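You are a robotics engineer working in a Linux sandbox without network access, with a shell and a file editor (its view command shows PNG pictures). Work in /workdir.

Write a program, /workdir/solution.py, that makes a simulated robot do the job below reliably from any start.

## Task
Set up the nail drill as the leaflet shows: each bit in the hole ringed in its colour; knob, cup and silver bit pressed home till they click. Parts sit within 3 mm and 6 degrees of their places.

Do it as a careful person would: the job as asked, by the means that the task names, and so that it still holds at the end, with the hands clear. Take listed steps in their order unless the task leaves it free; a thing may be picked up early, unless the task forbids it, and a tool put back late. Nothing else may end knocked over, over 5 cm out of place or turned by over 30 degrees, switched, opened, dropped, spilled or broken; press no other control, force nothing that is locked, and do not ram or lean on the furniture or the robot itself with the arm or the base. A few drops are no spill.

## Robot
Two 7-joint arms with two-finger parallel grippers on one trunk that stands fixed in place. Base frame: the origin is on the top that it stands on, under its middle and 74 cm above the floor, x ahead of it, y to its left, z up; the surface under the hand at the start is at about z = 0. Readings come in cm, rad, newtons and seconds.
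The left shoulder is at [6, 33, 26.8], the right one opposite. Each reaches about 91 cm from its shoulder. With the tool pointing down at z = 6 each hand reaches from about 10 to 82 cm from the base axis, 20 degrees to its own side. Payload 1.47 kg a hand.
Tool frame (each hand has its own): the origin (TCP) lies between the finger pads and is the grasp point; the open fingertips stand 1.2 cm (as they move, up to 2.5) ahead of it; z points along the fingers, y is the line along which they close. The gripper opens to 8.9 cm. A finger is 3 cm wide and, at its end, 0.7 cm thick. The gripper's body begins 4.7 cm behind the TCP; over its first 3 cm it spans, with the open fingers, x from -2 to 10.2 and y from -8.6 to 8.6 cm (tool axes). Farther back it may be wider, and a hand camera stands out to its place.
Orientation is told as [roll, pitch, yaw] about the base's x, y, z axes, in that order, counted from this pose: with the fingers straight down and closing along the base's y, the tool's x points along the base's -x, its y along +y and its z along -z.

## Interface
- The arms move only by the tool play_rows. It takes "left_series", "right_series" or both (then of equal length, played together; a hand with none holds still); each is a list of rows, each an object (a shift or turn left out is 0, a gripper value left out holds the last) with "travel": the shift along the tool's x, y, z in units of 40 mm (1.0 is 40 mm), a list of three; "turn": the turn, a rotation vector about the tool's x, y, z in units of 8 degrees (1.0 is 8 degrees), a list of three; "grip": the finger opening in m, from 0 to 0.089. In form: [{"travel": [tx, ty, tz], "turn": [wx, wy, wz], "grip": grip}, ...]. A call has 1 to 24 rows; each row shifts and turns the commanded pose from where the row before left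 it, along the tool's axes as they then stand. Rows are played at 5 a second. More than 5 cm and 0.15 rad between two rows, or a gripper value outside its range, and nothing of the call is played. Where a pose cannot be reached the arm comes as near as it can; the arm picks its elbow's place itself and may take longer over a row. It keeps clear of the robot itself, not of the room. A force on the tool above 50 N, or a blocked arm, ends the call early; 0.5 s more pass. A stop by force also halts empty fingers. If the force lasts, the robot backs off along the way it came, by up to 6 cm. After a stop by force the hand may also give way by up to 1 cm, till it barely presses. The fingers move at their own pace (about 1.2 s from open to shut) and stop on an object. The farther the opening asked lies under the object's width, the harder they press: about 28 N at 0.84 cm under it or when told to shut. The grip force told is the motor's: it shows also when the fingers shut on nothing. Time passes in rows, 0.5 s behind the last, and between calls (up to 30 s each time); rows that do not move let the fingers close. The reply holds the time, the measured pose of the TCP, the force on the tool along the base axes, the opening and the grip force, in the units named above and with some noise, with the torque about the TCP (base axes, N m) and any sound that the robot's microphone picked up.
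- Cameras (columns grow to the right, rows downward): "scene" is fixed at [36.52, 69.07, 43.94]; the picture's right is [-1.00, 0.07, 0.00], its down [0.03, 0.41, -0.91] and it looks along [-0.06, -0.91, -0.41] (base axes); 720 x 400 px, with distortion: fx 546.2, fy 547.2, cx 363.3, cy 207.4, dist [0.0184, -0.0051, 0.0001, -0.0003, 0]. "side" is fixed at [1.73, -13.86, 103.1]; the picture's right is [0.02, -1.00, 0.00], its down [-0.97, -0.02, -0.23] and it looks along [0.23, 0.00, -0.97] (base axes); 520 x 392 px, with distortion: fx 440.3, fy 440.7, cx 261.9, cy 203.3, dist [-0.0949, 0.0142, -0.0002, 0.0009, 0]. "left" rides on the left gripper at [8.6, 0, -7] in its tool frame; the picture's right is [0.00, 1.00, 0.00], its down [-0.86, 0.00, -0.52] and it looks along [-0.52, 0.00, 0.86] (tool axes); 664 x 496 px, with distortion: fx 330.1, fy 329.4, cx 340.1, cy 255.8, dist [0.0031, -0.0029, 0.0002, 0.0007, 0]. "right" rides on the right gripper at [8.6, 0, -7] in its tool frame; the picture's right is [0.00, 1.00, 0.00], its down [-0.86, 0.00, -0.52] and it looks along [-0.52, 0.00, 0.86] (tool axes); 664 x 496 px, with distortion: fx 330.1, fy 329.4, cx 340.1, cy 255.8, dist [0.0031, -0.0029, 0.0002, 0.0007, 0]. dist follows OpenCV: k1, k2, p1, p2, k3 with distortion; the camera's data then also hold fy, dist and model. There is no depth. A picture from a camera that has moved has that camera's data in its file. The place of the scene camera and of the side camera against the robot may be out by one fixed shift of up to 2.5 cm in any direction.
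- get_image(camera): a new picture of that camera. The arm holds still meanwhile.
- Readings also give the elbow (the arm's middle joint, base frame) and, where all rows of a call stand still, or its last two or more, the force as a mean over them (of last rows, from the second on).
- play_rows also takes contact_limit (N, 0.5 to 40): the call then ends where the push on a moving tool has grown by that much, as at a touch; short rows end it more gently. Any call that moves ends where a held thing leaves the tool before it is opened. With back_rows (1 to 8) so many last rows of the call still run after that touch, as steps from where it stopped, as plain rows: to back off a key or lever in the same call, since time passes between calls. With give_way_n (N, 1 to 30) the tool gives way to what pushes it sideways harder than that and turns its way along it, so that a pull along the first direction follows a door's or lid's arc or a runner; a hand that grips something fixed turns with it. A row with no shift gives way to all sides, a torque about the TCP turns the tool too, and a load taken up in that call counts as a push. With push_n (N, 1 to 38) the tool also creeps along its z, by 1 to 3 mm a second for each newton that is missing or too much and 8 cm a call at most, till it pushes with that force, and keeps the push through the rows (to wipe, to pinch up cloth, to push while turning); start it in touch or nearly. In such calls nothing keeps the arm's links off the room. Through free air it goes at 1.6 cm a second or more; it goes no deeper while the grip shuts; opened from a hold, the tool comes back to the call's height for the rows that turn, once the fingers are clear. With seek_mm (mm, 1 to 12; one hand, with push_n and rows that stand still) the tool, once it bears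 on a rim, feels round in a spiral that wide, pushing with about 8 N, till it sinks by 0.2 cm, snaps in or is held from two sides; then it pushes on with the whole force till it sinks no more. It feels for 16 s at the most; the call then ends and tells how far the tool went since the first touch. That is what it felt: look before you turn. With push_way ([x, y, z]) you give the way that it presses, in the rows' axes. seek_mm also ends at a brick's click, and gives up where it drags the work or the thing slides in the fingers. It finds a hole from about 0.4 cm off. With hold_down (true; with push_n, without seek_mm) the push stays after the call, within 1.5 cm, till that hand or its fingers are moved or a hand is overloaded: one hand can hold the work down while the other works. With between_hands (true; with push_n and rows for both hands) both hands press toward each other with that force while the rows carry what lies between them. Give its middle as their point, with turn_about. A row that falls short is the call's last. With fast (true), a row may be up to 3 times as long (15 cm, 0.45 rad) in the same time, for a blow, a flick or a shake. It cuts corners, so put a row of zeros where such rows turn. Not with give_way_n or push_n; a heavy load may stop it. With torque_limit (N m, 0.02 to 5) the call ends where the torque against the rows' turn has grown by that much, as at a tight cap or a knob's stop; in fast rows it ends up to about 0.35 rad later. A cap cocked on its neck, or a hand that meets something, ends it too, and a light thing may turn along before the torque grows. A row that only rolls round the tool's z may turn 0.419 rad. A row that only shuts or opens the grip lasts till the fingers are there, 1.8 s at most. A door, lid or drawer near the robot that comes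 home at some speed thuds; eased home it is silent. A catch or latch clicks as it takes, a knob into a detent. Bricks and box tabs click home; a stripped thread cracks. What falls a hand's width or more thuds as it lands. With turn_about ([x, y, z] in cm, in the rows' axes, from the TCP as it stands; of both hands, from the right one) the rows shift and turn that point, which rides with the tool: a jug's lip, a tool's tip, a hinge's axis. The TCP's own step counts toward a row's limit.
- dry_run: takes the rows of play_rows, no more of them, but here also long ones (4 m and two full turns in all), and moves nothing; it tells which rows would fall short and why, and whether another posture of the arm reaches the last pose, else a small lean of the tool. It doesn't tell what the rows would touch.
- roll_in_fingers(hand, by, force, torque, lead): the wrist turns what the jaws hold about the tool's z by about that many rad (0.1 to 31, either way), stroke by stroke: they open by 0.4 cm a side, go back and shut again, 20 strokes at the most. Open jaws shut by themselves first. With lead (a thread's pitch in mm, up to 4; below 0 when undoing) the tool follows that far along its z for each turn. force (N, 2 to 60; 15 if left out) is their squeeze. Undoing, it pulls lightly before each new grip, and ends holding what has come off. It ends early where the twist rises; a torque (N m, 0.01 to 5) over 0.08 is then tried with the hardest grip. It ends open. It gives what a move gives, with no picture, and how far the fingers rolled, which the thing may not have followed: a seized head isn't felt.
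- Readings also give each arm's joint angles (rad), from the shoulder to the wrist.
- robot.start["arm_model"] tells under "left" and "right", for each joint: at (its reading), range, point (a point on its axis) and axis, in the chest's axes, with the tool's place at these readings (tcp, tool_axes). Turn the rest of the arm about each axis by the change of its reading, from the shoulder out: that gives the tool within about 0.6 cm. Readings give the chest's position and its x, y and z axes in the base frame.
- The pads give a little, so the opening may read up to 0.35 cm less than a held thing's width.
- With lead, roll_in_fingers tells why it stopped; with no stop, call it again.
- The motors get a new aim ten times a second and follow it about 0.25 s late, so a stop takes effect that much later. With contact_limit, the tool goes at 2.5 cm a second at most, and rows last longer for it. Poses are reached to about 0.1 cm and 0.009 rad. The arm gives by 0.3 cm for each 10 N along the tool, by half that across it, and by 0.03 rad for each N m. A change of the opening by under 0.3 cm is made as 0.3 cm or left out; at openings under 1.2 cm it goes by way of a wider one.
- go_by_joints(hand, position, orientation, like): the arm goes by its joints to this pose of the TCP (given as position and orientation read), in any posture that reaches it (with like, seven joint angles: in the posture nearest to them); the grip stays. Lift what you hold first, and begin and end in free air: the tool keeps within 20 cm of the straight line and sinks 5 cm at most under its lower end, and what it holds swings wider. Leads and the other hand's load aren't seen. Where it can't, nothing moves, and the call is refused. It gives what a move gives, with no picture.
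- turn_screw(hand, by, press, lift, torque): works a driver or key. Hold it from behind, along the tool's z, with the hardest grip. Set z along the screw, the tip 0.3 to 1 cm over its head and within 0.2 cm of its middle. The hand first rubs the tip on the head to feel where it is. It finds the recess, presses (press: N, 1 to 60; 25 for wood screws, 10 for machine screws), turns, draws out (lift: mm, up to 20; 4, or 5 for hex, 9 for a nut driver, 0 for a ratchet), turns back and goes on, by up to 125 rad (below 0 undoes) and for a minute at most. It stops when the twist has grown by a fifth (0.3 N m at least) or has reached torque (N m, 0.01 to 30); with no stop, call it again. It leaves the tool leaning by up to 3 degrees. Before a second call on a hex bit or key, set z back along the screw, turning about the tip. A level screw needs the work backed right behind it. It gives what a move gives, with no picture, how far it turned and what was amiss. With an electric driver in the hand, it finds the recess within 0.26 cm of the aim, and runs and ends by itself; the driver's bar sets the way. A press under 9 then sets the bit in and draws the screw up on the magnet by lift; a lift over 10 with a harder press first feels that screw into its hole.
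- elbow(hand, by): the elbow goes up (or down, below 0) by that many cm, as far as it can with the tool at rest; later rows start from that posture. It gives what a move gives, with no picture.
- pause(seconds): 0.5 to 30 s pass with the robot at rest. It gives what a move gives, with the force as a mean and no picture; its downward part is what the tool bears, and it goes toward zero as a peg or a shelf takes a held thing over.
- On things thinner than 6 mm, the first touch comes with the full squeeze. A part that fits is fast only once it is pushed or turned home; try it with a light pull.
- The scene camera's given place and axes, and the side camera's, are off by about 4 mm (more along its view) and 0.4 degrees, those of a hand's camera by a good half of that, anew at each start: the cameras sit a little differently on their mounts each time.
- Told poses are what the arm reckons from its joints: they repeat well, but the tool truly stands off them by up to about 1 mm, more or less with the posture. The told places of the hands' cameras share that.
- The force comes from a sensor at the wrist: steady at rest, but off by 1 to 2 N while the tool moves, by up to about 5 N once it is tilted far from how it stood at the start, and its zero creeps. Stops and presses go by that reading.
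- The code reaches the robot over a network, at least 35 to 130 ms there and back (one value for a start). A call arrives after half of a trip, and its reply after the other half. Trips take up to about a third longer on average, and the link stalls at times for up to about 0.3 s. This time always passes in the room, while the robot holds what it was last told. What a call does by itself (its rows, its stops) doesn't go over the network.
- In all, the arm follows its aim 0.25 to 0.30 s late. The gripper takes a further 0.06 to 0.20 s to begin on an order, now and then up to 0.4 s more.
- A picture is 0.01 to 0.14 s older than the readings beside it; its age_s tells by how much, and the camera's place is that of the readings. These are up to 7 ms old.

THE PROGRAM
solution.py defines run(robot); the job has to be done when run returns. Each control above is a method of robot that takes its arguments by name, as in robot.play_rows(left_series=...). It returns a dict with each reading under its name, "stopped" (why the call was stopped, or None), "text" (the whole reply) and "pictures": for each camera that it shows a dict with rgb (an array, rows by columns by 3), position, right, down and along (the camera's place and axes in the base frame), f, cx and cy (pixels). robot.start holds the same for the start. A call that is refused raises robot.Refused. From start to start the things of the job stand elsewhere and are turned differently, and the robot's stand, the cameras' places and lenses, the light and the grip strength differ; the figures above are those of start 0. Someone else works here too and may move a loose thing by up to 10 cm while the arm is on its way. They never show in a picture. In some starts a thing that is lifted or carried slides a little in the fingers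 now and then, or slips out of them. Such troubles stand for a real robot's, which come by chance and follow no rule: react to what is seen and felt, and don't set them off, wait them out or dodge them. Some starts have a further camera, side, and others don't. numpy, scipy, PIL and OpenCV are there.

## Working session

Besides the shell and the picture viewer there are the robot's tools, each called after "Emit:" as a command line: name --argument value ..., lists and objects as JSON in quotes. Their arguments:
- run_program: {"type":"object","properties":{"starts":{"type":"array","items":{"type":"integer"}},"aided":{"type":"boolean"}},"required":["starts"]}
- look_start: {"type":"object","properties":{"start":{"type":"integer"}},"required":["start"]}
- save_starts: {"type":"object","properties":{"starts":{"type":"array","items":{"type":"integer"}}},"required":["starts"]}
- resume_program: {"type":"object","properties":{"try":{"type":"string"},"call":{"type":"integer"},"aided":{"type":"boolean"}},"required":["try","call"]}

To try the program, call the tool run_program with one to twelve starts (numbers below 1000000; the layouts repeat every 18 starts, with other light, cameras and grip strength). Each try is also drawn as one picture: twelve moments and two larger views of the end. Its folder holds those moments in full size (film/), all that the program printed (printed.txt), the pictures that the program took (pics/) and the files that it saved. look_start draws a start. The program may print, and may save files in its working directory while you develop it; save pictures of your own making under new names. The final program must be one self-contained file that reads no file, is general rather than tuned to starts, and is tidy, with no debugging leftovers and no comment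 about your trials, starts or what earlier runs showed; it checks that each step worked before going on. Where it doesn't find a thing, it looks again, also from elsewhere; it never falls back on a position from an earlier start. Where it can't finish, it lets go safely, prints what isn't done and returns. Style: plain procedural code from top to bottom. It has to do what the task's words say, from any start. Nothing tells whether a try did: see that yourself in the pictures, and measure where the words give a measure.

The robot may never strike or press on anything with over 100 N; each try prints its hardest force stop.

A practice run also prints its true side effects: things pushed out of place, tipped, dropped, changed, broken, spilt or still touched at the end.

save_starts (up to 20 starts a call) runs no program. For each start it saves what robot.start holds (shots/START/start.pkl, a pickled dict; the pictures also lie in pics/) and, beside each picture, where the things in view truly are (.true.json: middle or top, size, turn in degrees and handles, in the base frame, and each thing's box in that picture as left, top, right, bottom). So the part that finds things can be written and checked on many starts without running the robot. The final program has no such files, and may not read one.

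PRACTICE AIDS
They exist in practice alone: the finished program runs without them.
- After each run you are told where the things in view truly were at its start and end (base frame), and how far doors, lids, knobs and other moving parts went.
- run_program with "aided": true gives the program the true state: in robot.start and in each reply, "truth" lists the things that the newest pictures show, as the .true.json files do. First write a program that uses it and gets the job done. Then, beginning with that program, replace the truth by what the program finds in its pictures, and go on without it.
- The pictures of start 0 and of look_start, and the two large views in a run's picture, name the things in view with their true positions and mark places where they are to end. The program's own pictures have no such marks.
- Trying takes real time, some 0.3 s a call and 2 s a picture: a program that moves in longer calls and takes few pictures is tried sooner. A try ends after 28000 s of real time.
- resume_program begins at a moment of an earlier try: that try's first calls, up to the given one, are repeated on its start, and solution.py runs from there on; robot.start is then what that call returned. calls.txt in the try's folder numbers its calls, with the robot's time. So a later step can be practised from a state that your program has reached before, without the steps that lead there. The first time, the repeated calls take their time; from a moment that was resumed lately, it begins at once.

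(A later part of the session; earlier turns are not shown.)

```bash
cd /workdir && cat dev/p8_work.py dev/p1_kin.py
```

```text
# ---------------------------------------------------------------- choosing a grip

# Where each part is held: the height on it, how far the fingertips reach past that, and its width there.
GRIPS = {"block": (1.7, 0.55, 5.0), "hood": (4.4, 1.2, 5.7), "knob": (1.05, 0.55, 2.76), "cup": (3.3, 1.0, 3.6),
         "handpiece": (6.3, 0.8, 2.4), "brush": (4.1, 0.8, 1.2), "purple sleeve": (1.45, 0.5, 1.3),
         "orange sleeve": (1.45, 0.5, 1.3), "green bit": (3.3, 0.6, 1.0), "yellow bit": (3.6, 0.75, 1.0),
         "pink bit": (3.05, 0.6, 0.9), "white bit": (3.25, 0.65, 0.8), "silver bit": (3.45, 0.7, 0.7),
         "red bit": (3.2, 0.6, 1.2), "blue bit": (3.15, 0.65, 1.1)}
PAD, GAPE, LET_GO = 3.1, 1.6, 0.7


def seat(holder, spot, mouth, depth, hole=True, click=False):
    """Where a part belongs: in a hole of its holder or over a peg, whose mouth is at the given height."""
    return dict(holder=holder, foot=frame((*spot, mouth - depth)), depth=depth, hole=hole, click=click)


def home(place):
    return W["at"][place["holder"]] @ place["foot"]


def spins(name, count=16):
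    """The turns about its own axis that leave a part the same."""
    count = {"block": 1, "hood": 2}.get(name, count)
    return np.array([frame(turn=Z * 2 * np.pi * i / count) for i in range(count)])


def spun_like(name, pose, like):
    """The same placing of a part, turned about its axis to be as near as can be to another."""
    turn = inv(pose) @ like
    angle = np.arctan2(turn[1, 0] - turn[0, 1], turn[0, 0] + turn[1, 1])
    step = {"base": 2 * np.pi, "block": 2 * np.pi, "hood": np.pi, "rack": np.pi}.get(name, 1e-6)
    return pose @ frame(turn=Z * step * np.round(angle / step))


def is_lying(pose):
    return abs(pose[2, 2]) < 0.7


def lowest_point(name, pose):
    return apply(pose, model(name)["edge"])[:, 2].min()


def ways_to_hold(name, pose):
    """Tool poses in a part's own frame, what each costs, and the poses of the part that they may be applied to."""
    height, deep, width = GRIPS[kind(name)]
    holds, costs = [], []

    def add(height, tilt, along, deep, flip, cost):
        slant = frame(Z * height, Y * (np.pi - tilt))
        holds.append(slant @ frame((-along, 0, deep - fingertip(width)), Z * flip))
        costs.append(cost)

    if pose[2, 2] > 0.7:
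        for tilt in np.radians([0, -15, 15, -30, 30, -45]):
            for flip in (0, np.pi) if name == "block" else (0,):
                add(height, tilt, 0, deep, flip, 4 * abs(tilt))
    if pose[2, 2] < -0.7:
        for tilt in np.radians([135, 225]):
            add(0.3 * height, tilt, 0, 0.5 * deep, 0, 1)
    if holds:
        return np.array(holds), np.array(costs), pose @ spins(name)
    pose = axis_frame(pose[:3, 3], pose[:3, 2])
    above = apply(pose, Z * height)[2] - lowest_point(name, pose) - (0.3 if width > 2 else 0.05)
    deep = min(deep, 0.65 * above)
    for lean in np.radians([-45, -30, -18, -8, 8, 16, 24, 32, 40, 48, 56]):
        sine = abs(np.sin(lean))
        inset = (above + 0.33 * (sine + np.cos(lean) - 1) - deep * np.cos(lean)) / sine
        along, tilt = np.sign(lean) * (min(inset, 2.2) - PAD / 2), np.arccos(pose[2, 2]) - lean
        for flip in (0, np.pi) if inset > 0.4 else ():
            add(height, tilt, along, deep, flip, 0.5 * (flip == 0))
            if lean < -0.2 and not name.endswith("bit"):
                add(height / 3, tilt, along, deep, flip, 2)
            if inset > 1.1 and width < 2:
                add(height, tilt, np.sign(lean) * (0.6 - PAD / 2), deep, flip, 1.5)
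    return np.array(holds), np.array(costs), pose[None]


def best_paths(hand, paths, width, slabs, extra, work=np.zeros(3)):
    """The cost, the path and the first posture of the best path in each row; those that have failed cost more."""
    cost = hand_costs(paths.reshape(-1, *paths.shape[2:]), width, slabs).reshape(paths.shape[:2]) + extra
    for tool in W["failed"][hand]:
        off = np.linalg.norm((paths[:, :, 1] - tool)[..., :3, :] * (1, 1, 1, 0.15), axis=(2, 3))
        cost += 3 * np.exp(-(off / 0.6) ** 2)
    q, fits = np.zeros((*cost.shape, 7)), np.isfinite(cost)
    if fits.any():
        strain, q[fits] = postures(hand, paths[fits], slabs, idle_posture(other_hand(hand), work))
        cost[fits] += strain
    rows, best = np.arange(len(cost)), cost.argmin(1)
    return cost[rows, best], paths[rows, best], q[rows, best]


def pick_paths(poses, holds):
    """For each hold and each pose of a part: the tool above it, and at it. From a lying part's foot it comes aslant."""
    tools = poses[None] @ holds[:, None]
    rise = Z if poses[0, 2, 2] < 0.7 else poses[0, :3, 2]
    aslant = (holds[:, 2, 2] > 0.4)[:, None, None] & is_lying(poses[0])
    return np.stack([shifted(tools, 4.5 * np.where(aslant, -tools[..., :3, 2], rise)), tools], 2)


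def short_by(name, holds, place):
    """How far short of its seat a part has to be let go, for the fingers to stay clear."""
    corners = [(x, 0, fingertip(GRIPS[kind(name)][2]) - 0.33) for x in (0.33 - PAD / 2, PAD / 2 - 0.33)]
    lowest = apply(holds, corners)[..., 2].min(1) - 0.33
    return np.maximum(0, place["depth"] * place["hole"] + 0.25 - lowest)


def plan_placing(hand, name, holds, place):
    """For each hold, the best way down to the seat: cost, tool poses and first posture."""
    short = short_by(name, holds, place)
    heights = np.c_[0 * short + place["depth"] + (5.5 if name == "hood" else 4.5), short]
    paths = shifted(np.repeat((home(place) @ spins(name)[None] @ holds[:, None])[:, :, None], 2, 2),
                    heights[:, None, :, None] * home(place)[:3, 2])
    extra = np.where(short > place["depth"] - 0.45, np.inf, 2 * short)
    watcher = unit((W["arm"][other_hand(hand)]["point"][0] - home(place)[:3, 3])[:2])
    askew = 1 - np.abs(paths[:, :, 0, :2, 1] @ watcher)
    eyes, mouth = (paths[:, :, 1] @ W["mount"][hand])[..., :3, 3], apply(home(place), Z * (place["depth"] + 0.4))
    blind = blocked(eyes.reshape(-1, 3), mouth, occluders((name,))).any(1).reshape(askew.shape)
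    return best_paths(hand, paths, GRIPS[kind(name)][2] + LET_GO, obstacles((name,)), extra[:, None] + askew + blind)


def plan_fetch(name, pose, place, askew=False):
    """The hand, the hold and the opening with which a part can both be taken and be brought to its seat.

    A small part that lies hemmed in can be taken askew; it then turns as the fingers shut.
    """
    (holds, costs, poses), (height, _, width) = ways_to_hold(name, pose), GRIPS[kind(name)]
    if askew and is_lying(pose) and width < 2:
        turns = np.array([frame(Z * height, X * angle) @ frame(-Z * height) for angle in (-0.7, -0.35, 0.35, 0.7)])
        holds, costs = (turns[:, None] @ holds).reshape(-1, 4, 4), np.add.outer([6, 3, 3, 6], costs).ravel()
    ways, slabs, plans = pick_paths(poses, holds), obstacles((name,)), []
    shut = hand_gaps(ways[:, :, 1].reshape(-1, 4, 4), width, slabs)[1].reshape(ways.shape[:2])
    costs = costs[:, None] + np.where(shut > 0.03, 0, np.inf)
    for opening in (width + GAPE, width + GAPE / 2):
        for hand in HANDS:
            cost, paths, q = best_paths(hand, ways, opening, slabs, costs + 1.5 * (opening < width + GAPE), pose[:3, 3])
            fits = np.isfinite(cost)
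            if place and fits.any():
                cost[fits] += plan_placing(hand, name, holds[fits], place)[0]
            best = cost.argmin()
            plans.append(dict(cost=cost[best], hand=hand, hold=holds[best], path=paths[best], q=q[best], opening=opening))
        if min(plan["cost"] for plan in plans) < 5 or gaps(middle_of(name, pose), slabs) > 6:
            break
    return min(plans, key=lambda plan: plan["cost"])


def plan_aside(hand, name, place):
    """The way down to a bare spot of the table where the held part can be left and then be taken for its seat."""
    hold, slabs, dice = inv(W["held"][hand][1]), obstacles((name,)), W["dice"]
    room = gaps(GROUND, slabs) - model(name)["reach"]
    bare = ndimage.binary_erosion(W["table"], iterations=2 + int(model(name)["reach"] / 2)) & (room > 4)
    liking = np.minimum(room, 14) - 0.3 * np.linalg.norm(GROUND - (35, 0, 0), axis=2) + dice.normal(0, 3, room.shape)
    spots = GROUND[bare][np.argsort(-liking[bare])[:8]] * (1, 1, 0)
    rests = {is_lying(rest): rest for rest in resting_poses(name)[::-1] if lowest_point(name, rest) < 0.1 and rest[2, 2] > -0.7}
    rest = min((rest @ roll for rest in rests.values() for roll in spins(name, 72)), key=lambda rest: (rest @ hold)[2, 2])
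    rest = rest if (rest @ hold)[2, 2] < -0.45 else np.eye(4)
    poses = np.array([frame(spot, Z * yaw) @ rest for spot in spots for yaw in np.arange(8) * np.pi / 4])
    plans = []
    if len(poses):
        balls = hand_balls(GRIPS[kind(name)][2] + LET_GO)
        tools = shifted(poses @ hold, Z * np.clip(np.max(balls[:, 3] - apply(rest @ hold, balls[:, :3])[:, 2]), 0.15, 0.6))
        paths = np.stack([shifted(tools, 4.5 * Z), tools], 1)[:, None]
        cost, paths, q = best_paths(hand, paths, GRIPS[kind(name)][2] + LET_GO, slabs, 0)
        for i in np.argsort(cost + dice.random(len(cost)))[:min(12, np.isfinite(cost).sum())]:
            plans.append(dict(cost=cost[i] + plan_fetch(name, poses[i], place)["cost"], path=paths[i], q=q[i]))
            if plans[-1]["cost"] < 4:
                break
    return min(plans, key=lambda plan: plan["cost"], default=dict(cost=np.inf))
"""Sets up the nail drill station as its leaflet shows. Lengths are in cm, angles in rad."""
import cv2
import numpy as np
from scipy import ndimage
from scipy.optimize import linear_sum_assignment
from scipy.spatial.transform import Rotation

HANDS = ("left", "right")
SIDE = {"left": 1, "right": -1}
X, Y, Z = np.eye(3)
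TOOL_DOWN = np.diag([-1.0, 1.0, -1.0])
OPEN = 8.9
ELBOW_RESERVE = 0.1
W = {}


# ---------------------------------------------------------------- geometry

def unit(v):
    return v / np.linalg.norm(v, axis=-1, keepdims=True)


def rot(vector):
    return Rotation.from_rotvec(vector).as_matrix()


def frame(place=(0, 0, 0), turn=(0, 0, 0)):
    """A pose from a place and a rotation vector or matrix."""
    pose = np.eye(4)
    pose[:3, :3] = rot(turn) if np.ndim(turn) == 1 else turn
    pose[:3, 3] = place
    return pose


def axis_frame(place, axis):
    """A pose whose z is the axis and whose y is level."""
    z = unit(np.asarray(axis, float))
    y = unit(np.cross(Z, z)) if abs(z[2]) < 0.999 else unit(np.cross(z, X))
    return frame(place, np.column_stack([np.cross(y, z), y, z]))


def inv(pose):
    return np.linalg.inv(pose)


def apply(pose, points):
    return np.asarray(points, float) @ np.swapaxes(pose[..., :3, :3], -1, -2) + (
        pose[:3, 3] if pose.ndim == 2 else pose[:, None, :3, 3])


def shifted(pose, shift):
    pose = pose.copy()
    pose[..., :3, 3] += shift
    return pose


def turn_between(a, b):
    return Rotation.from_matrix(b[..., :3, :3] @ np.swapaxes(a[..., :3, :3], -1, -2)).as_rotvec()


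def between(a, b, share):
    return frame(a[:3, 3] + share * (b[:3, 3] - a[:3, 3]), rot(share * turn_between(a, b)) @ a[:3, :3])


def circle(radius, count=12):
    return radius * rot(np.outer(np.arange(count) * 2 * np.pi / count, Z)) @ X


def yaw_of(pose):
    return np.arctan2(pose[1, 0], pose[0, 0])


def wrap(angle):
    return (angle + np.pi) % (2 * np.pi) - np.pi


# ---------------------------------------------------------------- the arms

# Balls that cover the upright right arm: link, place from the shoulder, radius.
ARM_BALLS = np.array([
    (1, 0, 0, -7, 5), (1, 0, 0, 0, 5), (1, 0, 4, 0, 5),
    (2, 0, 8, 0, 5), (2, 0, 8, 7, 5), (2, 0, 8, 13, 5), (2, 0, 4, 13, 5), (2, 0, 0, 14, 5),
    (3, 0, 0, 19, 4.8), (3, 2, 0, 24, 4.8), (3, 5.2, 0, 29.3, 5), (3, 5.2, -3, 29.3, 5),
    (4, 5.2, -7, 29.3, 4.8), (4, 1.5, -7, 34, 4.8), (4, -2.5, -6, 39, 4.8), (4, -2.5, -1, 40, 4.8),
    (4, -2.5, 0, 45, 4.6), (5, -2.5, 0, 50, 4.4), (5, -2.5, -4, 54, 3.8), (5, -2.5, -6.5, 59, 3.6),
    (5, -2.5, -6, 63.5, 4.2), (6, -2.5, 0, 63.5, 4.6), (6, -6.5, 0, 63.5, 4.6), (6, -10.1, 0, 61, 4.4),
    (6, -10.1, 0, 65, 4.4), (6, -10.1, 0, 69, 4.4)])
# Balls that cover the gripper's body and its camera, in the tool frame.
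BODY_BALLS = np.array(
    [(0, 0, -16, 4.4), (0, 1.6, -12, 4), (0, -1.6, -12, 4)]
    + [(0, y, -8, 3.2) for y in (-2.7, 0, 2.7)] + [(0, y, -6.2, 1.9) for y in (-3.6, 0, 3.6)]
    + [(-4.4, y, z, 1.9) for y in (-1, 1) for z in (-9, -12)]
    + [(8.6, 0, -7, 2.0), (9.6, 0, -8.6, 2.0), (6.5, 0, -9.5, 1.1), (4.6, 0, -10.7, 1.1)])


def fingertip(width):
    """How far the fingertips stand ahead of the TCP at an opening."""
    return np.sqrt(30.25 - (width / 2 - 0.9) ** 2) - 2.98


def finger_poses(width):
    """The two fingers in the tool frame: the origin at the pad's tip, y along the finger and z outward."""
    return [frame((0.07, side * width / 2, fingertip(width) - 0.12), np.column_stack([-side * X, Z, side * Y]))
            for side in (-1, 1)]


def hand_balls(width):
    """Balls that cover the hand at an opening, in the tool frame; the fingers come last."""
    tip, y = fingertip(width), width / 2
    finger = [(x, y + 0.33, tip - z, 0.33) for x in (-1.25, -0.62, 0, 0.62, 1.25) for z in (0.33, 1.0, 1.8, 2.7, 3.6)]
    finger += [(x, y + 0.85, tip - z, 0.5) for x in (-0.4, 0.4) for z in (1.3, 2.2, 3.2)]
    finger += [(x, y + 1.2, tip - 4.8, 0.9) for x in (-0.7, 0.7)]
    finger += [(0, y + 2.8, tip - 6.0, 1.2), (0, 5.0 + 0.42 * width * (1 - width / 33), tip - 7.4, 1.3)]
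    finger = np.array(finger)
    return np.vstack([BODY_BALLS, finger, finger * (1, -1, 1, 1)])


def link_poses(hand, q):
    """How each link stands against the upright arm, for many postures at once."""
    arm = W["arm"][hand]
    q = np.atleast_2d(q)
    step = np.tile(np.eye(4), (len(q), 7, 1, 1))
    step[..., :3, :3] += np.sin(q)[..., None, None] * arm["k"] + (1 - np.cos(q))[..., None, None] * arm["kk"]
    step[..., :3, 3] = arm["point"] - (step[..., :3, :3] @ arm["point"][..., None])[..., 0]
    for i in range(1, 7):
        step[:, i] = step[:, i - 1] @ step[:, i]
    return step


def read_arms(start):
    """Turns the told arm model back to the upright posture."""
    W["arm"] = {}
    for hand in HANDS:
        told = start["arm_model"][hand]
        axis, point = unit(np.array(told["axis"])), np.array(told["point"]) + start["chest position"]
        tool = frame(np.add(told["tcp"], start["chest position"]),
                     Rotation.from_matrix(np.transpose(told["tool_axes"])).as_matrix())
        for i in range(7):
            back = frame(point[i]) @ frame(turn=-told["at"][i] * axis[i]) @ frame(-point[i])
            axis[i + 1:], point[i + 1:] = axis[i + 1:] @ back[:3, :3].T, apply(back, point[i + 1:])
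            tool = back @ tool
        k = np.array([np.cross(np.eye(3), a) for a in axis])
        W["arm"][hand] = dict(axis=axis, point=point, tool=tool, k=k, kk=k @ k, range=np.array(told["range"]).T)
        W["arm"][hand]["range"][1, 3] -= ELBOW_RESERVE


def tool_poses(hand, q):
    return link_poses(hand, q)[:, 6] @ W["arm"][hand]["tool"]


def arm_balls(hand, links):
    arm = W["arm"][hand]
    centres = np.c_[ARM_BALLS[:, 1:4] * (1, arm["axis"][0, 2], 1) + arm["point"][0], np.ones(len(ARM_BALLS))]
    return (links[:, ARM_BALLS[:, 0].astype(int) - 1] @ centres[..., None])[..., :3, 0]


def solve(hand, goals, q, rounds):
    """Damped least squares from postures q to tool poses; tells which of them arrived."""
    arm = W["arm"][hand]
    low, high = arm["range"] + [[0.06], [-0.06]]
    for step in range(rounds + 1):
        links = link_poses(hand, q)
        tool = links[:, 6] @ arm["tool"]
        miss = np.c_[goals[..., :3, 3] - tool[:, :3, 3], 20 * turn_between(tool, goals)]
        if step == rounds:
            return q, np.abs(miss).max(1) < 0.1
        axes = (links[..., :3, :3] @ arm["axis"][..., None])[..., 0]
        points = (links[..., :3, :3] @ arm["point"][..., None])[..., 0] + links[..., :3, 3]
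        effect = np.concatenate([np.cross(axes, tool[:, None, :3, 3] - points), 20 * axes], 2)
        effect *= np.clip(np.minimum(q - low, high - q) / 0.3, 0.3, 1)[..., None]
        change = (effect @ np.linalg.solve(effect.transpose(0, 2, 1) @ effect + 2 * np.eye(6), miss[..., None]))[..., 0]
        change *= np.clip(np.minimum(q - low, high - q) / 0.3, 0.3, 1)
        q = np.clip(q + change / np.maximum(1, np.abs(change).max(1, keepdims=True) / 0.6), low, high)


def first_guesses(hand, goals):
    """For each tool pose, postures with the elbow upright or leaning and the wrist either way round."""
    arm = W["arm"][hand]
    wrist = goals[:, :3, 3] - 25 * goals[:, :3, 2] - arm["point"][0]
    heading = np.arctan2(wrist[:, 1], wrist[:, 0]) * arm["axis"][0, 2]
    stretch = np.clip(np.linalg.norm(wrist, axis=1) / 64, 0.2, 0.98)
    bend = 2 * np.arccos(stretch) + 0.3
    lift = np.pi / 2 - np.arcsin(unit(wrist)[:, 2]) - np.arccos(stretch)
    guesses = []
    for lean, flip in ((0, 0), (0.8, 0), (-0.8, 0), (0, 1.7), (0, -1.7), (0.8, -1.7), (-0.8, 1.7)):
        q = np.zeros((len(goals), 7))
        q[:, 0], q[:, 1], q[:, 2], q[:, 3], q[:, 4] = heading - lean, lift, lean, bend, flip
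        q[:, 5] = np.pi - bend - lift
        rest = turn_between(tool_poses(hand, q), goals)
        q[:, 6] = np.sum(rest * goals[:, :3, 2], 1) * arm["axis"][6, 2]
        guesses.append(np.clip(q, *(arm["range"] + [[0.2], [-0.2]])))
    return np.stack(guesses, 1)
```

```bash
cd /workdir && cat dev/p9_job.py
```

```text
# ---------------------------------------------------------------- taking a part

def review(view, wanted):
    """Measures the wanted part anew, and follows any other thing that has been moved."""
    for name, pose in list(W["at"].items()):
        if name not in W["in"] and name not in (wanted, "leaflet", "rest"):
            skip = (name,) + BENEATH.get(name, ())
            score, weight = judge([view], name, pose, skip)
            if weight[0] > 1 and (score[0] < 0.2 or name == W["in"].get(wanted)):
                moved = search([view], name, near=middle_of(name, pose), radius=11, least=0.45, loyalty=1.3)
                log("review", name, score, weight, pp(pose), "->", None if moved is None else pp(moved))  #DEV
                if moved is not None:
                    found_at(name, moved)
    middle, holder, pose = middle_of(wanted, W["at"][wanted]), W["in"].get(wanted), None
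    if holder == "rack":
        along = apply(inv(W["at"]["rack"]), middle)[0]
        pose = search_rack([view], wanted, [min(RACK_SLOTS, key=lambda x: abs(x - along))], 0.14)
    if pose is None:
        holder, pose = None, search([view], wanted, near=middle, radius=2)
    if pose is None:
        W["last seen"][wanted] = middle
        pose = search([view], wanted, near=middle, radius=11)
    log("recheck", wanted, round(max(one[0] for one in W["found"]), 2), pp(W["at"][wanted]), "->", None if pose is None else pp(pose))  #DEV
    if pose is None:
        forget(wanted, middle)
        raise Trouble(f"the {wanted} is not where it was")
    found_at(wanted, pose, holder)


def forget(name, near):
    W["at"].pop(name, None)
    W["in"].pop(name, None)
    W["last seen"][name], W["views"] = near, []
    W["unseen"][:] = 1


def is_held(hand, name):
    return abs(W["width"][hand] - GRIPS[kind(name)][2] + 0.1) < 0.45


def squared(name, grip):
    """The grip once the fingers have turned the part along their faces; a ball stays as it is."""
    axis, pivot = grip[:3, 2], apply(grip, Z * GRIPS[kind(name)][0])
    return frame(pivot, np.cross(axis, unit(axis * (1, 0, 1))) * (name != "blue bit")) @ frame(-pivot) @ grip


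def fetch(name, place):
    """Takes up a part so that it can be brought to its place."""
    for count in range(4):
        plan = plan_fetch(name, W["at"][name], place)
        if plan["cost"] > 9:
            others = [plan_fetch(name, W["at"][name], None, askew) for askew in (False, True)]
            plan = min([plan] + others, key=lambda one: one["cost"] + 5 * (one is not plan))
        hand, opening = plan["hand"], plan["opening"]
        log("plan", name, hand, round(plan["cost"], 1), round(opening, 1), pp(plan["hold"]))  #DEV
        if not np.isfinite(plan["cost"]):
            if count > 1 or not look_closely(middle_of(name, W["at"][name]), circle(0.8, 5 + count), 17):
                raise Trouble(f"there is no way to take the {name}")
            review(W["views"][-1], name)
            continue
        W["trying"] = hand, plan["path"][1]
        park(other_hand(hand), W["at"][name][:3, 3])
        if abs(W["width"][hand] - opening) > 0.3:
            set_width(hand, opening)
        travel(hand, plan["q"])
        review(look(hand), name)
        pose = spun_like(name, W["at"][name], plan["path"][1] @ inv(plan["hold"]))
        path = pick_paths(pose[None], plan["hold"][None])[0]
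        near = np.linalg.norm(path[0, 1, :3, 3] - plan["path"][1, :3, 3]) < 1.5
        if near and np.linalg.norm(turn_between(path[0, 1], plan["path"][1])) < 0.2 and np.isfinite(
                hand_costs(path, opening, obstacles((name,)))[0]):
            break
    else:
        raise Trouble(f"the {name} cannot be come at")
    above, tool = path[0]
    touch = is_lying(pose) and GRIPS[kind(name)][2] < 2
    move(hand, (between(above, tool, 0.25), 1.5))
    reply = move(hand, (shifted(tool, Z * 0.6), 0.5), (shifted(tool, Z * -0.4 * touch), 0.12 if touch else 0.2), contact_limit=5)
    log("pick landing", W["tool"][hand][:3, 3] - tool[:3, 3])  #DEV
    if W["tool"][hand][2, 3] > tool[2, 3] + 0.4:
        move(hand, (above, 1.5))
        raise Trouble(f"the fingers met something over the {name}: {reply['stopped']}")
    grip = inv(W["tool"][hand]) @ pose
    set_width(hand, 0)
    if not is_held(hand, name):
        set_width(hand, opening)
        move(hand, (above, 1.5))
        raise Trouble(f"the fingers did not close on the {name}")
    W["held"][hand] = name, squared(name, between(inv(plan["hold"]), grip, 0.5))
    del W["at"][name]
    W["in"].pop(name, None)
    rise = above[:3, 3] - tool[:3, 3]
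    steady(move(hand, (shifted(W["tool"][hand], 0.35 * rise), 0.5), (shifted(W["tool"][hand], rise), 1.5)), name)


def steady(reply, name):
    if reply["stopped"]:
        raise Trouble(f"stopped with the {name}: {reply['stopped']}")


def rise_clear(hand, height):
    """Straight up; the first step takes up what the arm has given under a push."""
    tool = W["tool"][hand]
    move(hand, (shifted(tool, Z * 1.4), 1.5))
    move(hand, (shifted(W["tool"][hand], Z * (tool[2, 3] + height - W["tool"][hand][2, 3])), 1.5))


def lay_aside(hand, name, place):
    """Leaves the held part on the table, where it can be taken in a better way."""
    plan = plan_aside(hand, name, place)
    if not np.isfinite(plan["cost"]):
        raise Trouble(f"there is no room to lay the {name} down")
    log("aside", name, round(plan["cost"], 1), pp(plan["path"][1]))  #DEV
    W["trying"] = hand, plan["path"][1]
    park(other_hand(hand))
    travel(hand, plan["q"])
    set_down(hand, plan["path"][1])


def set_down(hand, tool):
    """Lowers the held part until it touches, and leaves it there."""
    move(hand, (shifted(tool, Z * 0.7), 0.4), (shifted(tool, Z * -0.5), 0.12), contact_limit=4)
    name, grip = W["held"].pop(hand)
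    found_at(name, W["tool"][hand] @ grip)
    W["last seen"][name] = W["at"][name][:3, 3]
    set_width(hand, GRIPS[kind(name)][2] + LET_GO)
    rise_clear(hand, 5)


# ---------------------------------------------------------------- measuring a part against its seat

def watch(hand, name, place, high, low, anew=False):
    """Brings the other hand's camera to where it sees the part and its seat from a second side, or from a new one.

    The working hand will go between the tool poses high and low.
    """
    before = (W["tool"][other_hand(hand)] @ W["mount"][other_hand(hand)])[:3, 3]
    pose, mouth = shifted(home(place), high[:3, 3] - low[:3, 3]), apply(home(place), Z * place["depth"])
    own = (high @ W["mount"][hand])[:3, 3] - mouth
    distance = 18 + 1.1 * model(name)["reach"]
    slabs, eyes, costs = hand_slabs(high, W["width"][hand]) + occluders(), [], []
    points = np.vstack([pose[:3, 3], mouth + 0.2 * Z, apply(pose, model(name)["skin"])])
    for bearing in np.arange(20) * np.pi / 10:
        for rise, farther in ((0.35, 0), (0.55, 0), (0.8, 0), (0.45, 8), (0.7, 8)):
            eyes.append(mouth + (distance + farther) * (rot(Z * bearing) @ rot(-Y * rise) @ X))
            unseen = blocked(points, eyes[-1], slabs).any(1)
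            across = abs(np.sin(bearing - np.arctan2(own[1], own[0])))
            costs.append(6 * unseen[2:].mean() + 4 * unseen[:2].sum() + 5 * (1 - across) ** 1.5 + farther / 5
                         + anew * np.clip(12 - 0.8 * np.linalg.norm(eyes[-1] - before), 0, 8))
    tools = np.concatenate([viewpoints(other_hand(hand), eye, mouth + 1.5 * Z, 8) for eye in eyes])
    sink = low[:3, 3] - W["tool"][hand][:3, 3]
    wrist = arm_balls(hand, link_poses(hand, W["q"][hand]))[0, 17:]
    reserved = hand_slabs(low, W["width"][hand]) + [post(ball + sink - 4 * Z, ball, 4.5) for ball in wrist]
    crossed = np.maximum(0, SIDE[hand] * (apply(tools, [-25 * Z])[:, 0, 1] - mouth[1]))
    if not stand_at(other_hand(hand), tools, np.repeat(costs, 8) + crossed / 8, reserved):
        print(f"the {name} is watched by one camera only")
    log("watch cost", round(costs[np.linalg.norm(np.array(eyes) - (W["tool"][other_hand(hand)] @ W["mount"][other_hand(hand)])[:3, 3], axis=1).argmin()], 1), "of", round(min(costs), 1))  #DEV


def tool_for(hand, place, height, aim=(0, 0)):
    """The tool pose that holds the part square over its seat, at a height."""
    name, grip = W["held"][hand]
    return spun_like(name, home(place), W["tool"][hand] @ grip) @ frame((*aim, height)) @ inv(grip)


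def height_over(hand, place):
    return (inv(home(place)) @ W["tool"][hand] @ W["held"][hand][1])[2, 3]


def track(views, name, pose, axes, slack, stray, others, tries, enough=0.72):
    """Fits a thing from its expected pose and from others round it; gives the best and how well that is borne out.

    Slack tells how far it is likely to be off along and about the axes, and stray how far after a mishap.
    """
    found = []
    for count in range(tries):
        off = W["dice"].normal(0, stray) * (count > 1)
        start = axes @ frame(off[:3], off[3:]) @ inv(axes) @ pose
        fitted, borne, total = fit(views, name, start, np.divide(stray if count else slack, 3), axes,
                                   others=others, spans=(10, 6, 3, 2))
        colour, seen = np.array([agreement(view, name, fitted[None], 0 * open_pixels(view), others) for view in views])[..., 0].T
        score = borne * (colour @ seen / (seen.sum() + 0.01)) ** 0.5 * min(1, total / 60)
        change = inv(axes) @ fitted @ inv(pose) @ axes
        surprise = np.sum((np.r_[change[:3, 3], turn_between(np.eye(4), change)] / np.add(slack, 0.003)) ** 2)
        found.append((score * (0.8 + 0.2 * np.exp(-surprise / 8)) * (0.95 if count else 1), score, fitted, count, borne, total))
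        if count == 0 and found[0][0] > enough:
            break
    best = max(found, key=lambda one: one[0])
    log("    track", name, np.round([best[1], best[4], best[5]], 2), "try", best[3], "first", round(found[0][1], 2), "moved", (inv(axes) @ best[2] @ inv(pose) @ axes)[:3, 3], np.degrees(turn_between(pose, best[2]) @ axes[:3, :3]))  #DEV
    return best[2], best[1]


def look_at_seat(hand, name, place, pose):
    """Pictures of both hands' cameras, brought into accord by how each shows the part's holder."""
    holder, views = place["holder"], [{**look(one), "shadow": 0.8} for one in (hand, other_hand(hand))]
    others = occluders((holder, name)) + slabs_of(name, pose) * (name != "hood")
    axes = W["at"][holder] @ frame(model(holder)["middle"])
    slack = np.array((0.2, 0.2, 0.15, 0, 0, 0.02 * (holder != "cup")) if holder != "handpiece" else (0.2, 0.2, 0.2, 0.03, 0.03, 0))
    seen, score = track(views, holder, W["at"][holder], axes, slack, 3 * slack, others, 5)
    if score < 0.25:
        seen = search(views, "base", 2, W["at"]["base"][:3, 3], 11)
        if seen is not None:
            found_at("base", seen)
        raise Trouble(f"the {holder} is not where it was")
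    mouth = seen @ place["foot"] @ frame(Z * place["depth"])
    own = align([(views[0], holder, seen)], (0.06, 0.06, 0.06, 0.002, 0.002, 0.002), mouth, others, (4, 3, 2))[0]
    place_at(holder, shifted(seen, (own @ mouth - mouth)[:3, 3]))
    slack = np.array((0.2, 0.2, 0.2, 0.008, 0.008, 0.008))
    seen = track(views[1:], holder, W["at"][holder], views[1]["camera"], slack, 1.5 * slack, others, 6)[0]
    log("    view shifts", (own @ mouth - mouth)[:3, 3], (seen @ inv(W["at"][holder]) @ mouth - mouth)[:3, 3])  #DEV
    views[1]["camera"] = W["at"][holder] @ inv(seen) @ views[1]["camera"]
    return views


def shows_closed_end(views, cup):
    """Whether the pictures show the cup's upper end, and no dark mouth in it."""
    centre, rim = (apply(cup, circle(radius) + 4.4 * Z) for radius in (0.6, 1.47))
    darker = []
    for view in views:
        covered = hidden(view, centre, occluders(("cup",))) | (sample(view["free"], project(view, centre)) < 0.5)
        if not covered.any() and unit(view["camera"][:3, 3] - centre[0]) @ cup[:3, 2] > 0.2:
            inner, outer = (np.median(sample(shades(view), project(view, ring))[:, 0]) for ring in (centre, rim))
            darker.append(outer - inner)
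    log("  mouth", np.round(darker, 2))  #DEV
    return max(darker, default=1) < 0.4


def upended(name, pose):
    return pose @ frame(2 * model(name)["middle"], np.pi * X)


def measure_grip(hand, place, least=0.3):
    """Finds how the part sits in the fingers; tells how well the pictures bear that out."""
    name, grip = W["held"][hand]
    if not is_held(hand, name):
        raise Trouble(f"the {name} left the fingers")
    pose, angular = W["tool"][hand] @ grip, name in ("block", "hood")
    views = look_at_seat(hand, name, place, pose)
    axes, slack = pose @ frame(Z * GRIPS[kind(name)][0]), (0.1, 0.06, 0.1, 0.02, 0.035, 0.015 * angular)
    if name == "blue bit":
        slack = (0.1, 0.06, 0.1, 0.12, 0.12, 0)
        seen, score = track(views, name, pose, axes, slack, (0.1, 0.05, 0.1, 0.2, 0.15, 0), occluders(), 30, enough=0.85)
    else:
        seen, score = track(views, name, pose, axes, slack, (0.3, 0.15, 0.4, 0.06, 0.1, 0.03 * angular), occluders(), 12)
    if score < 0.42:
        wide = track(views, name, pose, axes, slack, (0.7, 0.15, 0.8, 0.15, 0.45, 0.03 * angular), occluders(), 40)
        if wide[1] > max(0.45, score + 0.13):
            seen, score = wide
    keep(views, [(name, seen), (place["holder"], W["at"][place["holder"]])])  #DEV
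    if score > least:
        seen = upended(name, seen) if name == "cup" and shows_closed_end(views, seen) else seen
        W["held"][hand] = name, inv(W["tool"][hand]) @ seen
    log("  part vs seat", round(score, 2), pp(inv(home(place)) @ W["tool"][hand] @ W["held"][hand][1]))  #DEV
    return score


def off_axis(hand, place):
    """How far the held part's foot is off the seat's axis."""
    return np.linalg.norm(apply(inv(home(place)) @ W["tool"][hand] @ W["held"][hand][1], [0 * Z, Z])[:, :2], axis=1).max()


def has_slid(hand, grip):
    """Whether the held part sits so unlike an earlier grip that its way has to be planned anew."""
    change = inv(grip) @ W["held"][hand][1]
    return change[2, 2] < 0.985 or np.linalg.norm(change[:3, 3]) > 1.2


def measure_seated(hand, name, place):
    """Finds a part that has been let go at its seat; tells how high it stands over it."""
    angular = name in ("block", "hood")
    slack, stray = (0.1, 0.1, 0.15, 0.03, 0.03, 0.01 * angular), (0.15, 0.15, 0.5, 0.06, 0.06, 0.02 * angular)
    for least in (0.45, 0.4, 0.35):
        views = look_at_seat(hand, name, place, W["at"][name])
        axes = W["at"][name] @ frame(Z * place["depth"])
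        seen, score = track(views, name, W["at"][name], axes, slack, stray, occluders((name,)), 10)
        keep(views, [(name, seen), (place["holder"], W["at"][place["holder"]])])  #DEV
        log("PLACED", name, round(score, 2), pp(inv(home(place)) @ seen))  #DEV
        offset = inv(home(place)) @ seen
        if name == "cup" and score > 0.3 and shows_closed_end(views, seen):
            found_at(name, upended(name, seen))
            raise Trouble("the cup stands upside down")
        if score > least and np.linalg.norm(apply(offset, Z * place["depth"])[:2]) < 0.4:
            W["at"][name] = seen if name == "handpiece" else frame(seen[:3, 3], Z * yaw_of(seen))
            return offset[2, 3] + angular * max(0, 7.5 * abs(offset[2, 0]) - 0.1)
        if least > 0.35:
            watch(hand, name, place, W["tool"][hand], shifted(W["tool"][hand], -4.5 * Z), anew=True)
    forget(name, seen[:3, 3])
    raise Trouble(f"the {name} is not seen in its place")


# ---------------------------------------------------------------- putting a part in its place

def bring_over(hand, name, place, limit):
    """Carries a part over its seat, with the other hand watching; if that costs over the limit, it is laid aside."""
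    for _ in range(3):
        grip = W["held"][hand][1]
        cost, paths, q = plan_placing(hand, name, inv(grip)[None], place)
        if cost[0] > limit:
            break
        W["trying"] = hand, paths[0, 1]
        park(other_hand(hand))
        travel(hand, q[0])
        for anew in (False, True):
            watch(hand, name, place, tool_for(hand, place, place["depth"] + 0.7), tool_for(hand, place, 0), anew)
            if measure_grip(hand, place) > 0.35:
                break
        path = np.array([[tool_for(hand, place, place["depth"] + 4.5), tool_for(hand, place, lowest(hand, place))]])
        if not has_slid(hand, grip) and np.isfinite(hand_costs(path, W["width"][hand] + LET_GO, obstacles((name,)))[0]):
            return steady(move(hand, (tool_for(hand, place, place["depth"] + 4), 0.8)), name)
    lay_aside(hand, name, place)
    raise Trouble(f"the {name} has to be taken anew")


def lowest(hand, place):
    """How near to its seat the held part can be brought."""
    name, grip = W["held"][hand]
    return short_by(name, inv(grip)[None], place)[0]


def downward(hand, place):
    return (W["tool"][hand][:3, :3].T @ -home(place)[:3, 2]).tolist()


def insert(hand, name, place):
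    """Lowers a part into or onto its seat by feel, aiming anew where it lands on the rim."""
    depth, slim, grip = place["depth"], name.endswith("bit"), W["held"][hand][1]
    aims = np.array([(0, 0), (0, 0), (0, 0), (1, 0), (-1, 0), (0, 0.8), (0, -0.8)]) * (0.15 if slim else 0.06)
    for count, aim in enumerate(aims):
        if count == 2:
            watch(hand, name, place, tool_for(hand, place, depth + 0.7), tool_for(hand, place, 0), anew=True)
        for _ in range(3):
            if has_slid(hand, grip):
                raise Trouble(f"the {name} has slid in the fingers")
            if move(hand, (tool_for(hand, place, depth + 0.8), 0.5), contact_limit=6)["stopped"] == "out of reach":
                raise Trouble(f"the arm does not get the {name} to its place")
            measure_grip(hand, place)
            if off_axis(hand, place) < 0.2:
                break
        end = lowest(hand, place) if lowest(hand, place) > 0.2 else -0.25
        legs = [(depth + 0.35, 0.25), (max(depth - 0.5, end), 0.12)]
        legs += [(height, step) for height, step in ((end + 0.55, 0.3), (end, 0.12)) if height < depth - 0.5]
        move(hand, *[(tool_for(hand, place, height, aim), step) for height, step in legs], contact_limit=7)
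        log("  inserted to", round(height_over(hand, place), 2), "short", round(lowest(hand, place), 2), "of", depth, pp(inv(home(place)) @ W["tool"][hand] @ W["held"][hand][1]))  #DEV
        if height_over(hand, place) > depth - 0.3 and is_held(hand, name) and not slim:
            reply = play(hand, [{}] * 4, push_n=8, seek_mm=3, push_way=downward(hand, place))
            log("  sought to", round(height_over(hand, place), 2), pp(inv(home(place)) @ W["tool"][hand] @ W["held"][hand][1]), said(reply))  #DEV
        if height_over(hand, place) < depth - 0.3:
            if measure_grip(hand, place, 0.45) <= 0.45 or off_axis(hand, place) < 0.4 and height_over(hand, place) < depth - 0.2:
                return
        rise_clear(hand, max(1.4, depth + 0.6 - height_over(hand, place)))
    raise Trouble(f"the {name} does not go in")


def press_on_top(hand, name, place, force):
    """Pushes a part that stands in its seat with the fingertips."""
    width, pose = max(0.0, GRIPS[kind(name)][2] - 1.3) * (name == "cup"), home(place)
    top = apply(W["at"][name], Z * model(name)["edge"][:, 2].max())
    holds = np.array([frame(turn=Y * (np.pi - tilt)) @ frame(-Z * fingertip(width)) for tilt in (0, -0.1, 0.1)])
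    paths = pick_paths(frame(top + 0.3 * Z, pose[:3, :3]) @ spins(name), holds)
    cost, paths, q = best_paths(hand, paths, width, obstacles((name,)), np.array([[0], [1], [1]]))
    if np.isfinite(cost.min()):
        park(other_hand(hand))
        travel(hand, q[cost.argmin()])
        set_width(hand, width)
        tool = paths[cost.argmin(), 1]
        move(hand, (shifted(tool, Z * 0.3), 0.5), (shifted(tool, Z * -0.8), 0.12), contact_limit=4)
        reply = play(hand, [{}] * 8, push_n=force, push_way=downward(hand, place))
        log("  pressed on top", force, W["tool"][hand][:3, 3] - tool[:3, 3], said(reply)[1:])  #DEV
        rise_clear(hand, 4)
        set_width(hand, GRIPS[kind(name)][2] + GAPE)
        watch(hand, name, place, W["tool"][hand], W["tool"][hand])


def deliver(hand, name, place):
    """Puts the held part home, lets go and checks it; one that stands proud is pushed again."""
    clicks = W["clicks"]
    insert(hand, name, place)
    for force in (10, 18, 28):
        if hand in W["held"]:
            for push in (22, 34) if place["click"] else (force,):
                if W["clicks"] == clicks if place["click"] else height_over(hand, place) > lowest(hand, place) + 0.2:
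                    reply = play(hand, [{}] * 8, push_n=push, push_way=downward(hand, place))
                    log("  pressed", push, "to", round(height_over(hand, place), 2), said(reply)[1:])  #DEV
            short, grip = lowest(hand, place), W["held"].pop(hand)[1]
            found_at(name, spun_like(name, home(place), W["tool"][hand] @ grip), place["holder"])
            set_width(hand, GRIPS[kind(name)][2] + LET_GO)
            rise_clear(hand, 6.5 if name in ("hood", "handpiece") else 4.5)
        else:
            press_on_top(hand, name, place, force + 10)
        proud = measure_seated(hand, name, place)
        if proud < 0.3 and W["clicks"] > clicks if place["click"] else proud < 0.2:
            return
        if force < 28 and not place["click"]:
            tool = shifted(W["at"][name] @ inv(grip), Z * max(0, short - proud))
            move(hand, (shifted(tool, Z * 3.5), 1.5))
            move(hand, (tool, 0.3), contact_limit=5)
            set_width(hand, 0)
            W["held"][hand] = name, inv(W["tool"][hand]) @ W["at"].pop(name)
    W["faults"].append(f"the {name} is not pressed home")


def recover():
    """Lifts a held part clear after a mishap, and notes if it has left the fingers."""
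    for hand, (name, _) in list(W["held"].items()):
        set_width(hand, 0)
        if not is_held(hand, name):
            forget(name, W["tool"][hand][:3, 3])
            del W["held"][hand]
            set_width(hand, GRIPS[kind(name)][2] + GAPE)
        if free_room(hand, W["q"][hand], obstacles((name,)))[0] < 2.5:
            rise_clear(hand, 6)


def set_in(name, place):
    """Gets one part into its place, in several attempts if need be."""
    W["failed"] = {hand: [] for hand in HANDS}
    for attempt in range(10):
        try:
            if not W["held"]:
                if attempt in (3, 5) and name in W["at"]:
                    W["mistaken"] += [(name, middle_of(name, W["at"][name]))] * (attempt == 5)
                    forget(name, W["at"][name][:3, 3])
                hunt([name], W["last seen"].get(name, W["at"]["base"][:3, 3]), 15)
                if name not in W["at"]:
                    return W["faults"].append(f"the {name} is not found")
                fetch(name, place)
            hand = next(iter(W["held"]))
            bring_over(hand, name, place, 9 + 2 * attempt)
            return deliver(hand, name, place)
        except Trouble as trouble:
            log("TROUBLE", trouble)  #DEV
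            print(trouble)
            if "trying" in W:
                hand, tool = W.pop("trying")
                W["failed"][hand].append(tool)
            recover()
    raise Trouble(f"the {name} could not be set in")


def ring_colours(view, block):
    """The colour of each ring on the block at a pose, in the order of the holes; None if they are not all there."""
    rings = np.c_[HOLES, [BLOCK_TOP] * len(HOLES)][:, None] + circle(0.55)
    pixels = project(view, apply(fit([view], "block", block, ON_TOP)[0], rings))
    tints = np.median(sample(shades(view), pixels), axis=1)[:, 1:]
    unlike = np.linalg.norm(tints[:, None] - [COLOURS[colour][1:3] for colour in RINGS], axis=2)
    holes, chosen = linear_sum_assignment(unlike ** 2)
    log("rings", [RINGS[i] for i in chosen], unlike[holes, chosen], tints.ravel())  #DEV
    return [RINGS[i] for i in chosen] if unlike[holes, chosen].max() < 0.6 else None


def read_rings():
    """The seat of each bit, by the colours of the rings; a block that sits the wrong way round is turned."""
    for turn in (0, 0.4, 0.2):
        block = W["at"].get("block")
        if block is not None and look_closely(apply(block, Z * BLOCK_TOP), [rot(Z * (turn + i * np.pi / 4)) @ X for i in range(8)], 22):
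            colours = ring_colours(W["views"][-1], block)
            if colours:
                return {colour + " bit": seat("block", hole, BLOCK_TOP, 1.5) for colour, hole in zip(colours, HOLES)}
            if ring_colours(W["views"][-1], reversed_pose("block", block)):
                found_at("block", reversed_pose("block", block))
                set_in("block", SEATS["block"])
    raise Trouble("the rings on the block cannot be read")


def let_go_safely():
    """Puts down whatever is still held."""
    for hand, (name, grip) in list(W["held"].items()):
        try:
            lay_aside(hand, name, None)
        except Trouble:
            set_down(hand, shifted(W["tool"][hand], -Z * apply(W["tool"][hand] @ grip, model(name)["skin"])[:, 2].min()))


SEATS = {"block": seat("base", RECESS, BASE_TOP, 0.6),
         "orange sleeve 1": seat("block", PEGS[0], BLOCK_TOP + 1.4, 1.4, hole=False),
         "purple sleeve 1": seat("block", PEGS[2], BLOCK_TOP + 1.4, 1.4, hole=False),
         "orange sleeve 2": seat("block", PEGS[1], BLOCK_TOP + 1.4, 1.4, hole=False),
         "purple sleeve 2": seat("block", PEGS[3], BLOCK_TOP + 1.4, 1.4, hole=False),
         "hood": seat("block", (0, 0), BLOCK_TOP, 1.4, hole=False),
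         "knob": seat("base", SHAFT, BASE_TOP + 1, 0.95, hole=False, click=True),
         "brush": seat("base", BRUSH_HOLE, BASE_TOP, 1.8),
         "cup": seat("base", WELL, BASE_TOP, 0.8, click=True),
         "handpiece": seat("cup", (0, 0), 4.4, 4),
         "silver bit": seat("handpiece", (0, 0), 12, 1.6, click=True)}
BITS = ["red bit", "blue bit", "green bit", "yellow bit", "pink bit", "white bit"]


def run(robot):
    steps, seats = ["block"] + BITS + list(SEATS)[1:], dict(SEATS)
    if not resumed(robot):  #DEV
        begin(robot)
    else:  #DEV
        steps = W.get("steps") or [name for name in steps if name not in W["done"]]  #DEV
        seats.update(W.get("seats") or {c + " bit": seat("block", HOLES[i], BLOCK_TOP, 1.5) for i, c in enumerate("green yellow pink blue white red".split())}, **SEATS)  #DEV
    try:
        if not RESUME:  #DEV
            survey()
            steps[1:7] = sorted(BITS, key=lambda name: not is_lying(W["at"].get(name, np.eye(4))))
        while steps:
            W["steps"], W["seats"] = steps, seats  #DEV
            checkpoint()  #DEV
            if steps[0] not in seats:
                seats.update(read_rings())
            if seats[steps[0]]["holder"] not in W["at"]:
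                raise Trouble(f"the {steps[0]} has nothing to go into")
            set_in(steps[0], seats[steps[0]])
            steps.pop(0)
        for hand in HANDS:
            park(hand)
    except Trouble as trouble:
        W["faults"].append(str(trouble))
        let_go_safely()
    except Exception:  #DEV
        log(_tb.format_exc())  #DEV
    faults = W["faults"] + [f"the {name} is not set in" for name in steps]
    print("Not done: " + "; ".join(faults) if faults else "The nail drill is set up.")
    log("END", faults[:3], len(faults))  #DEV
```

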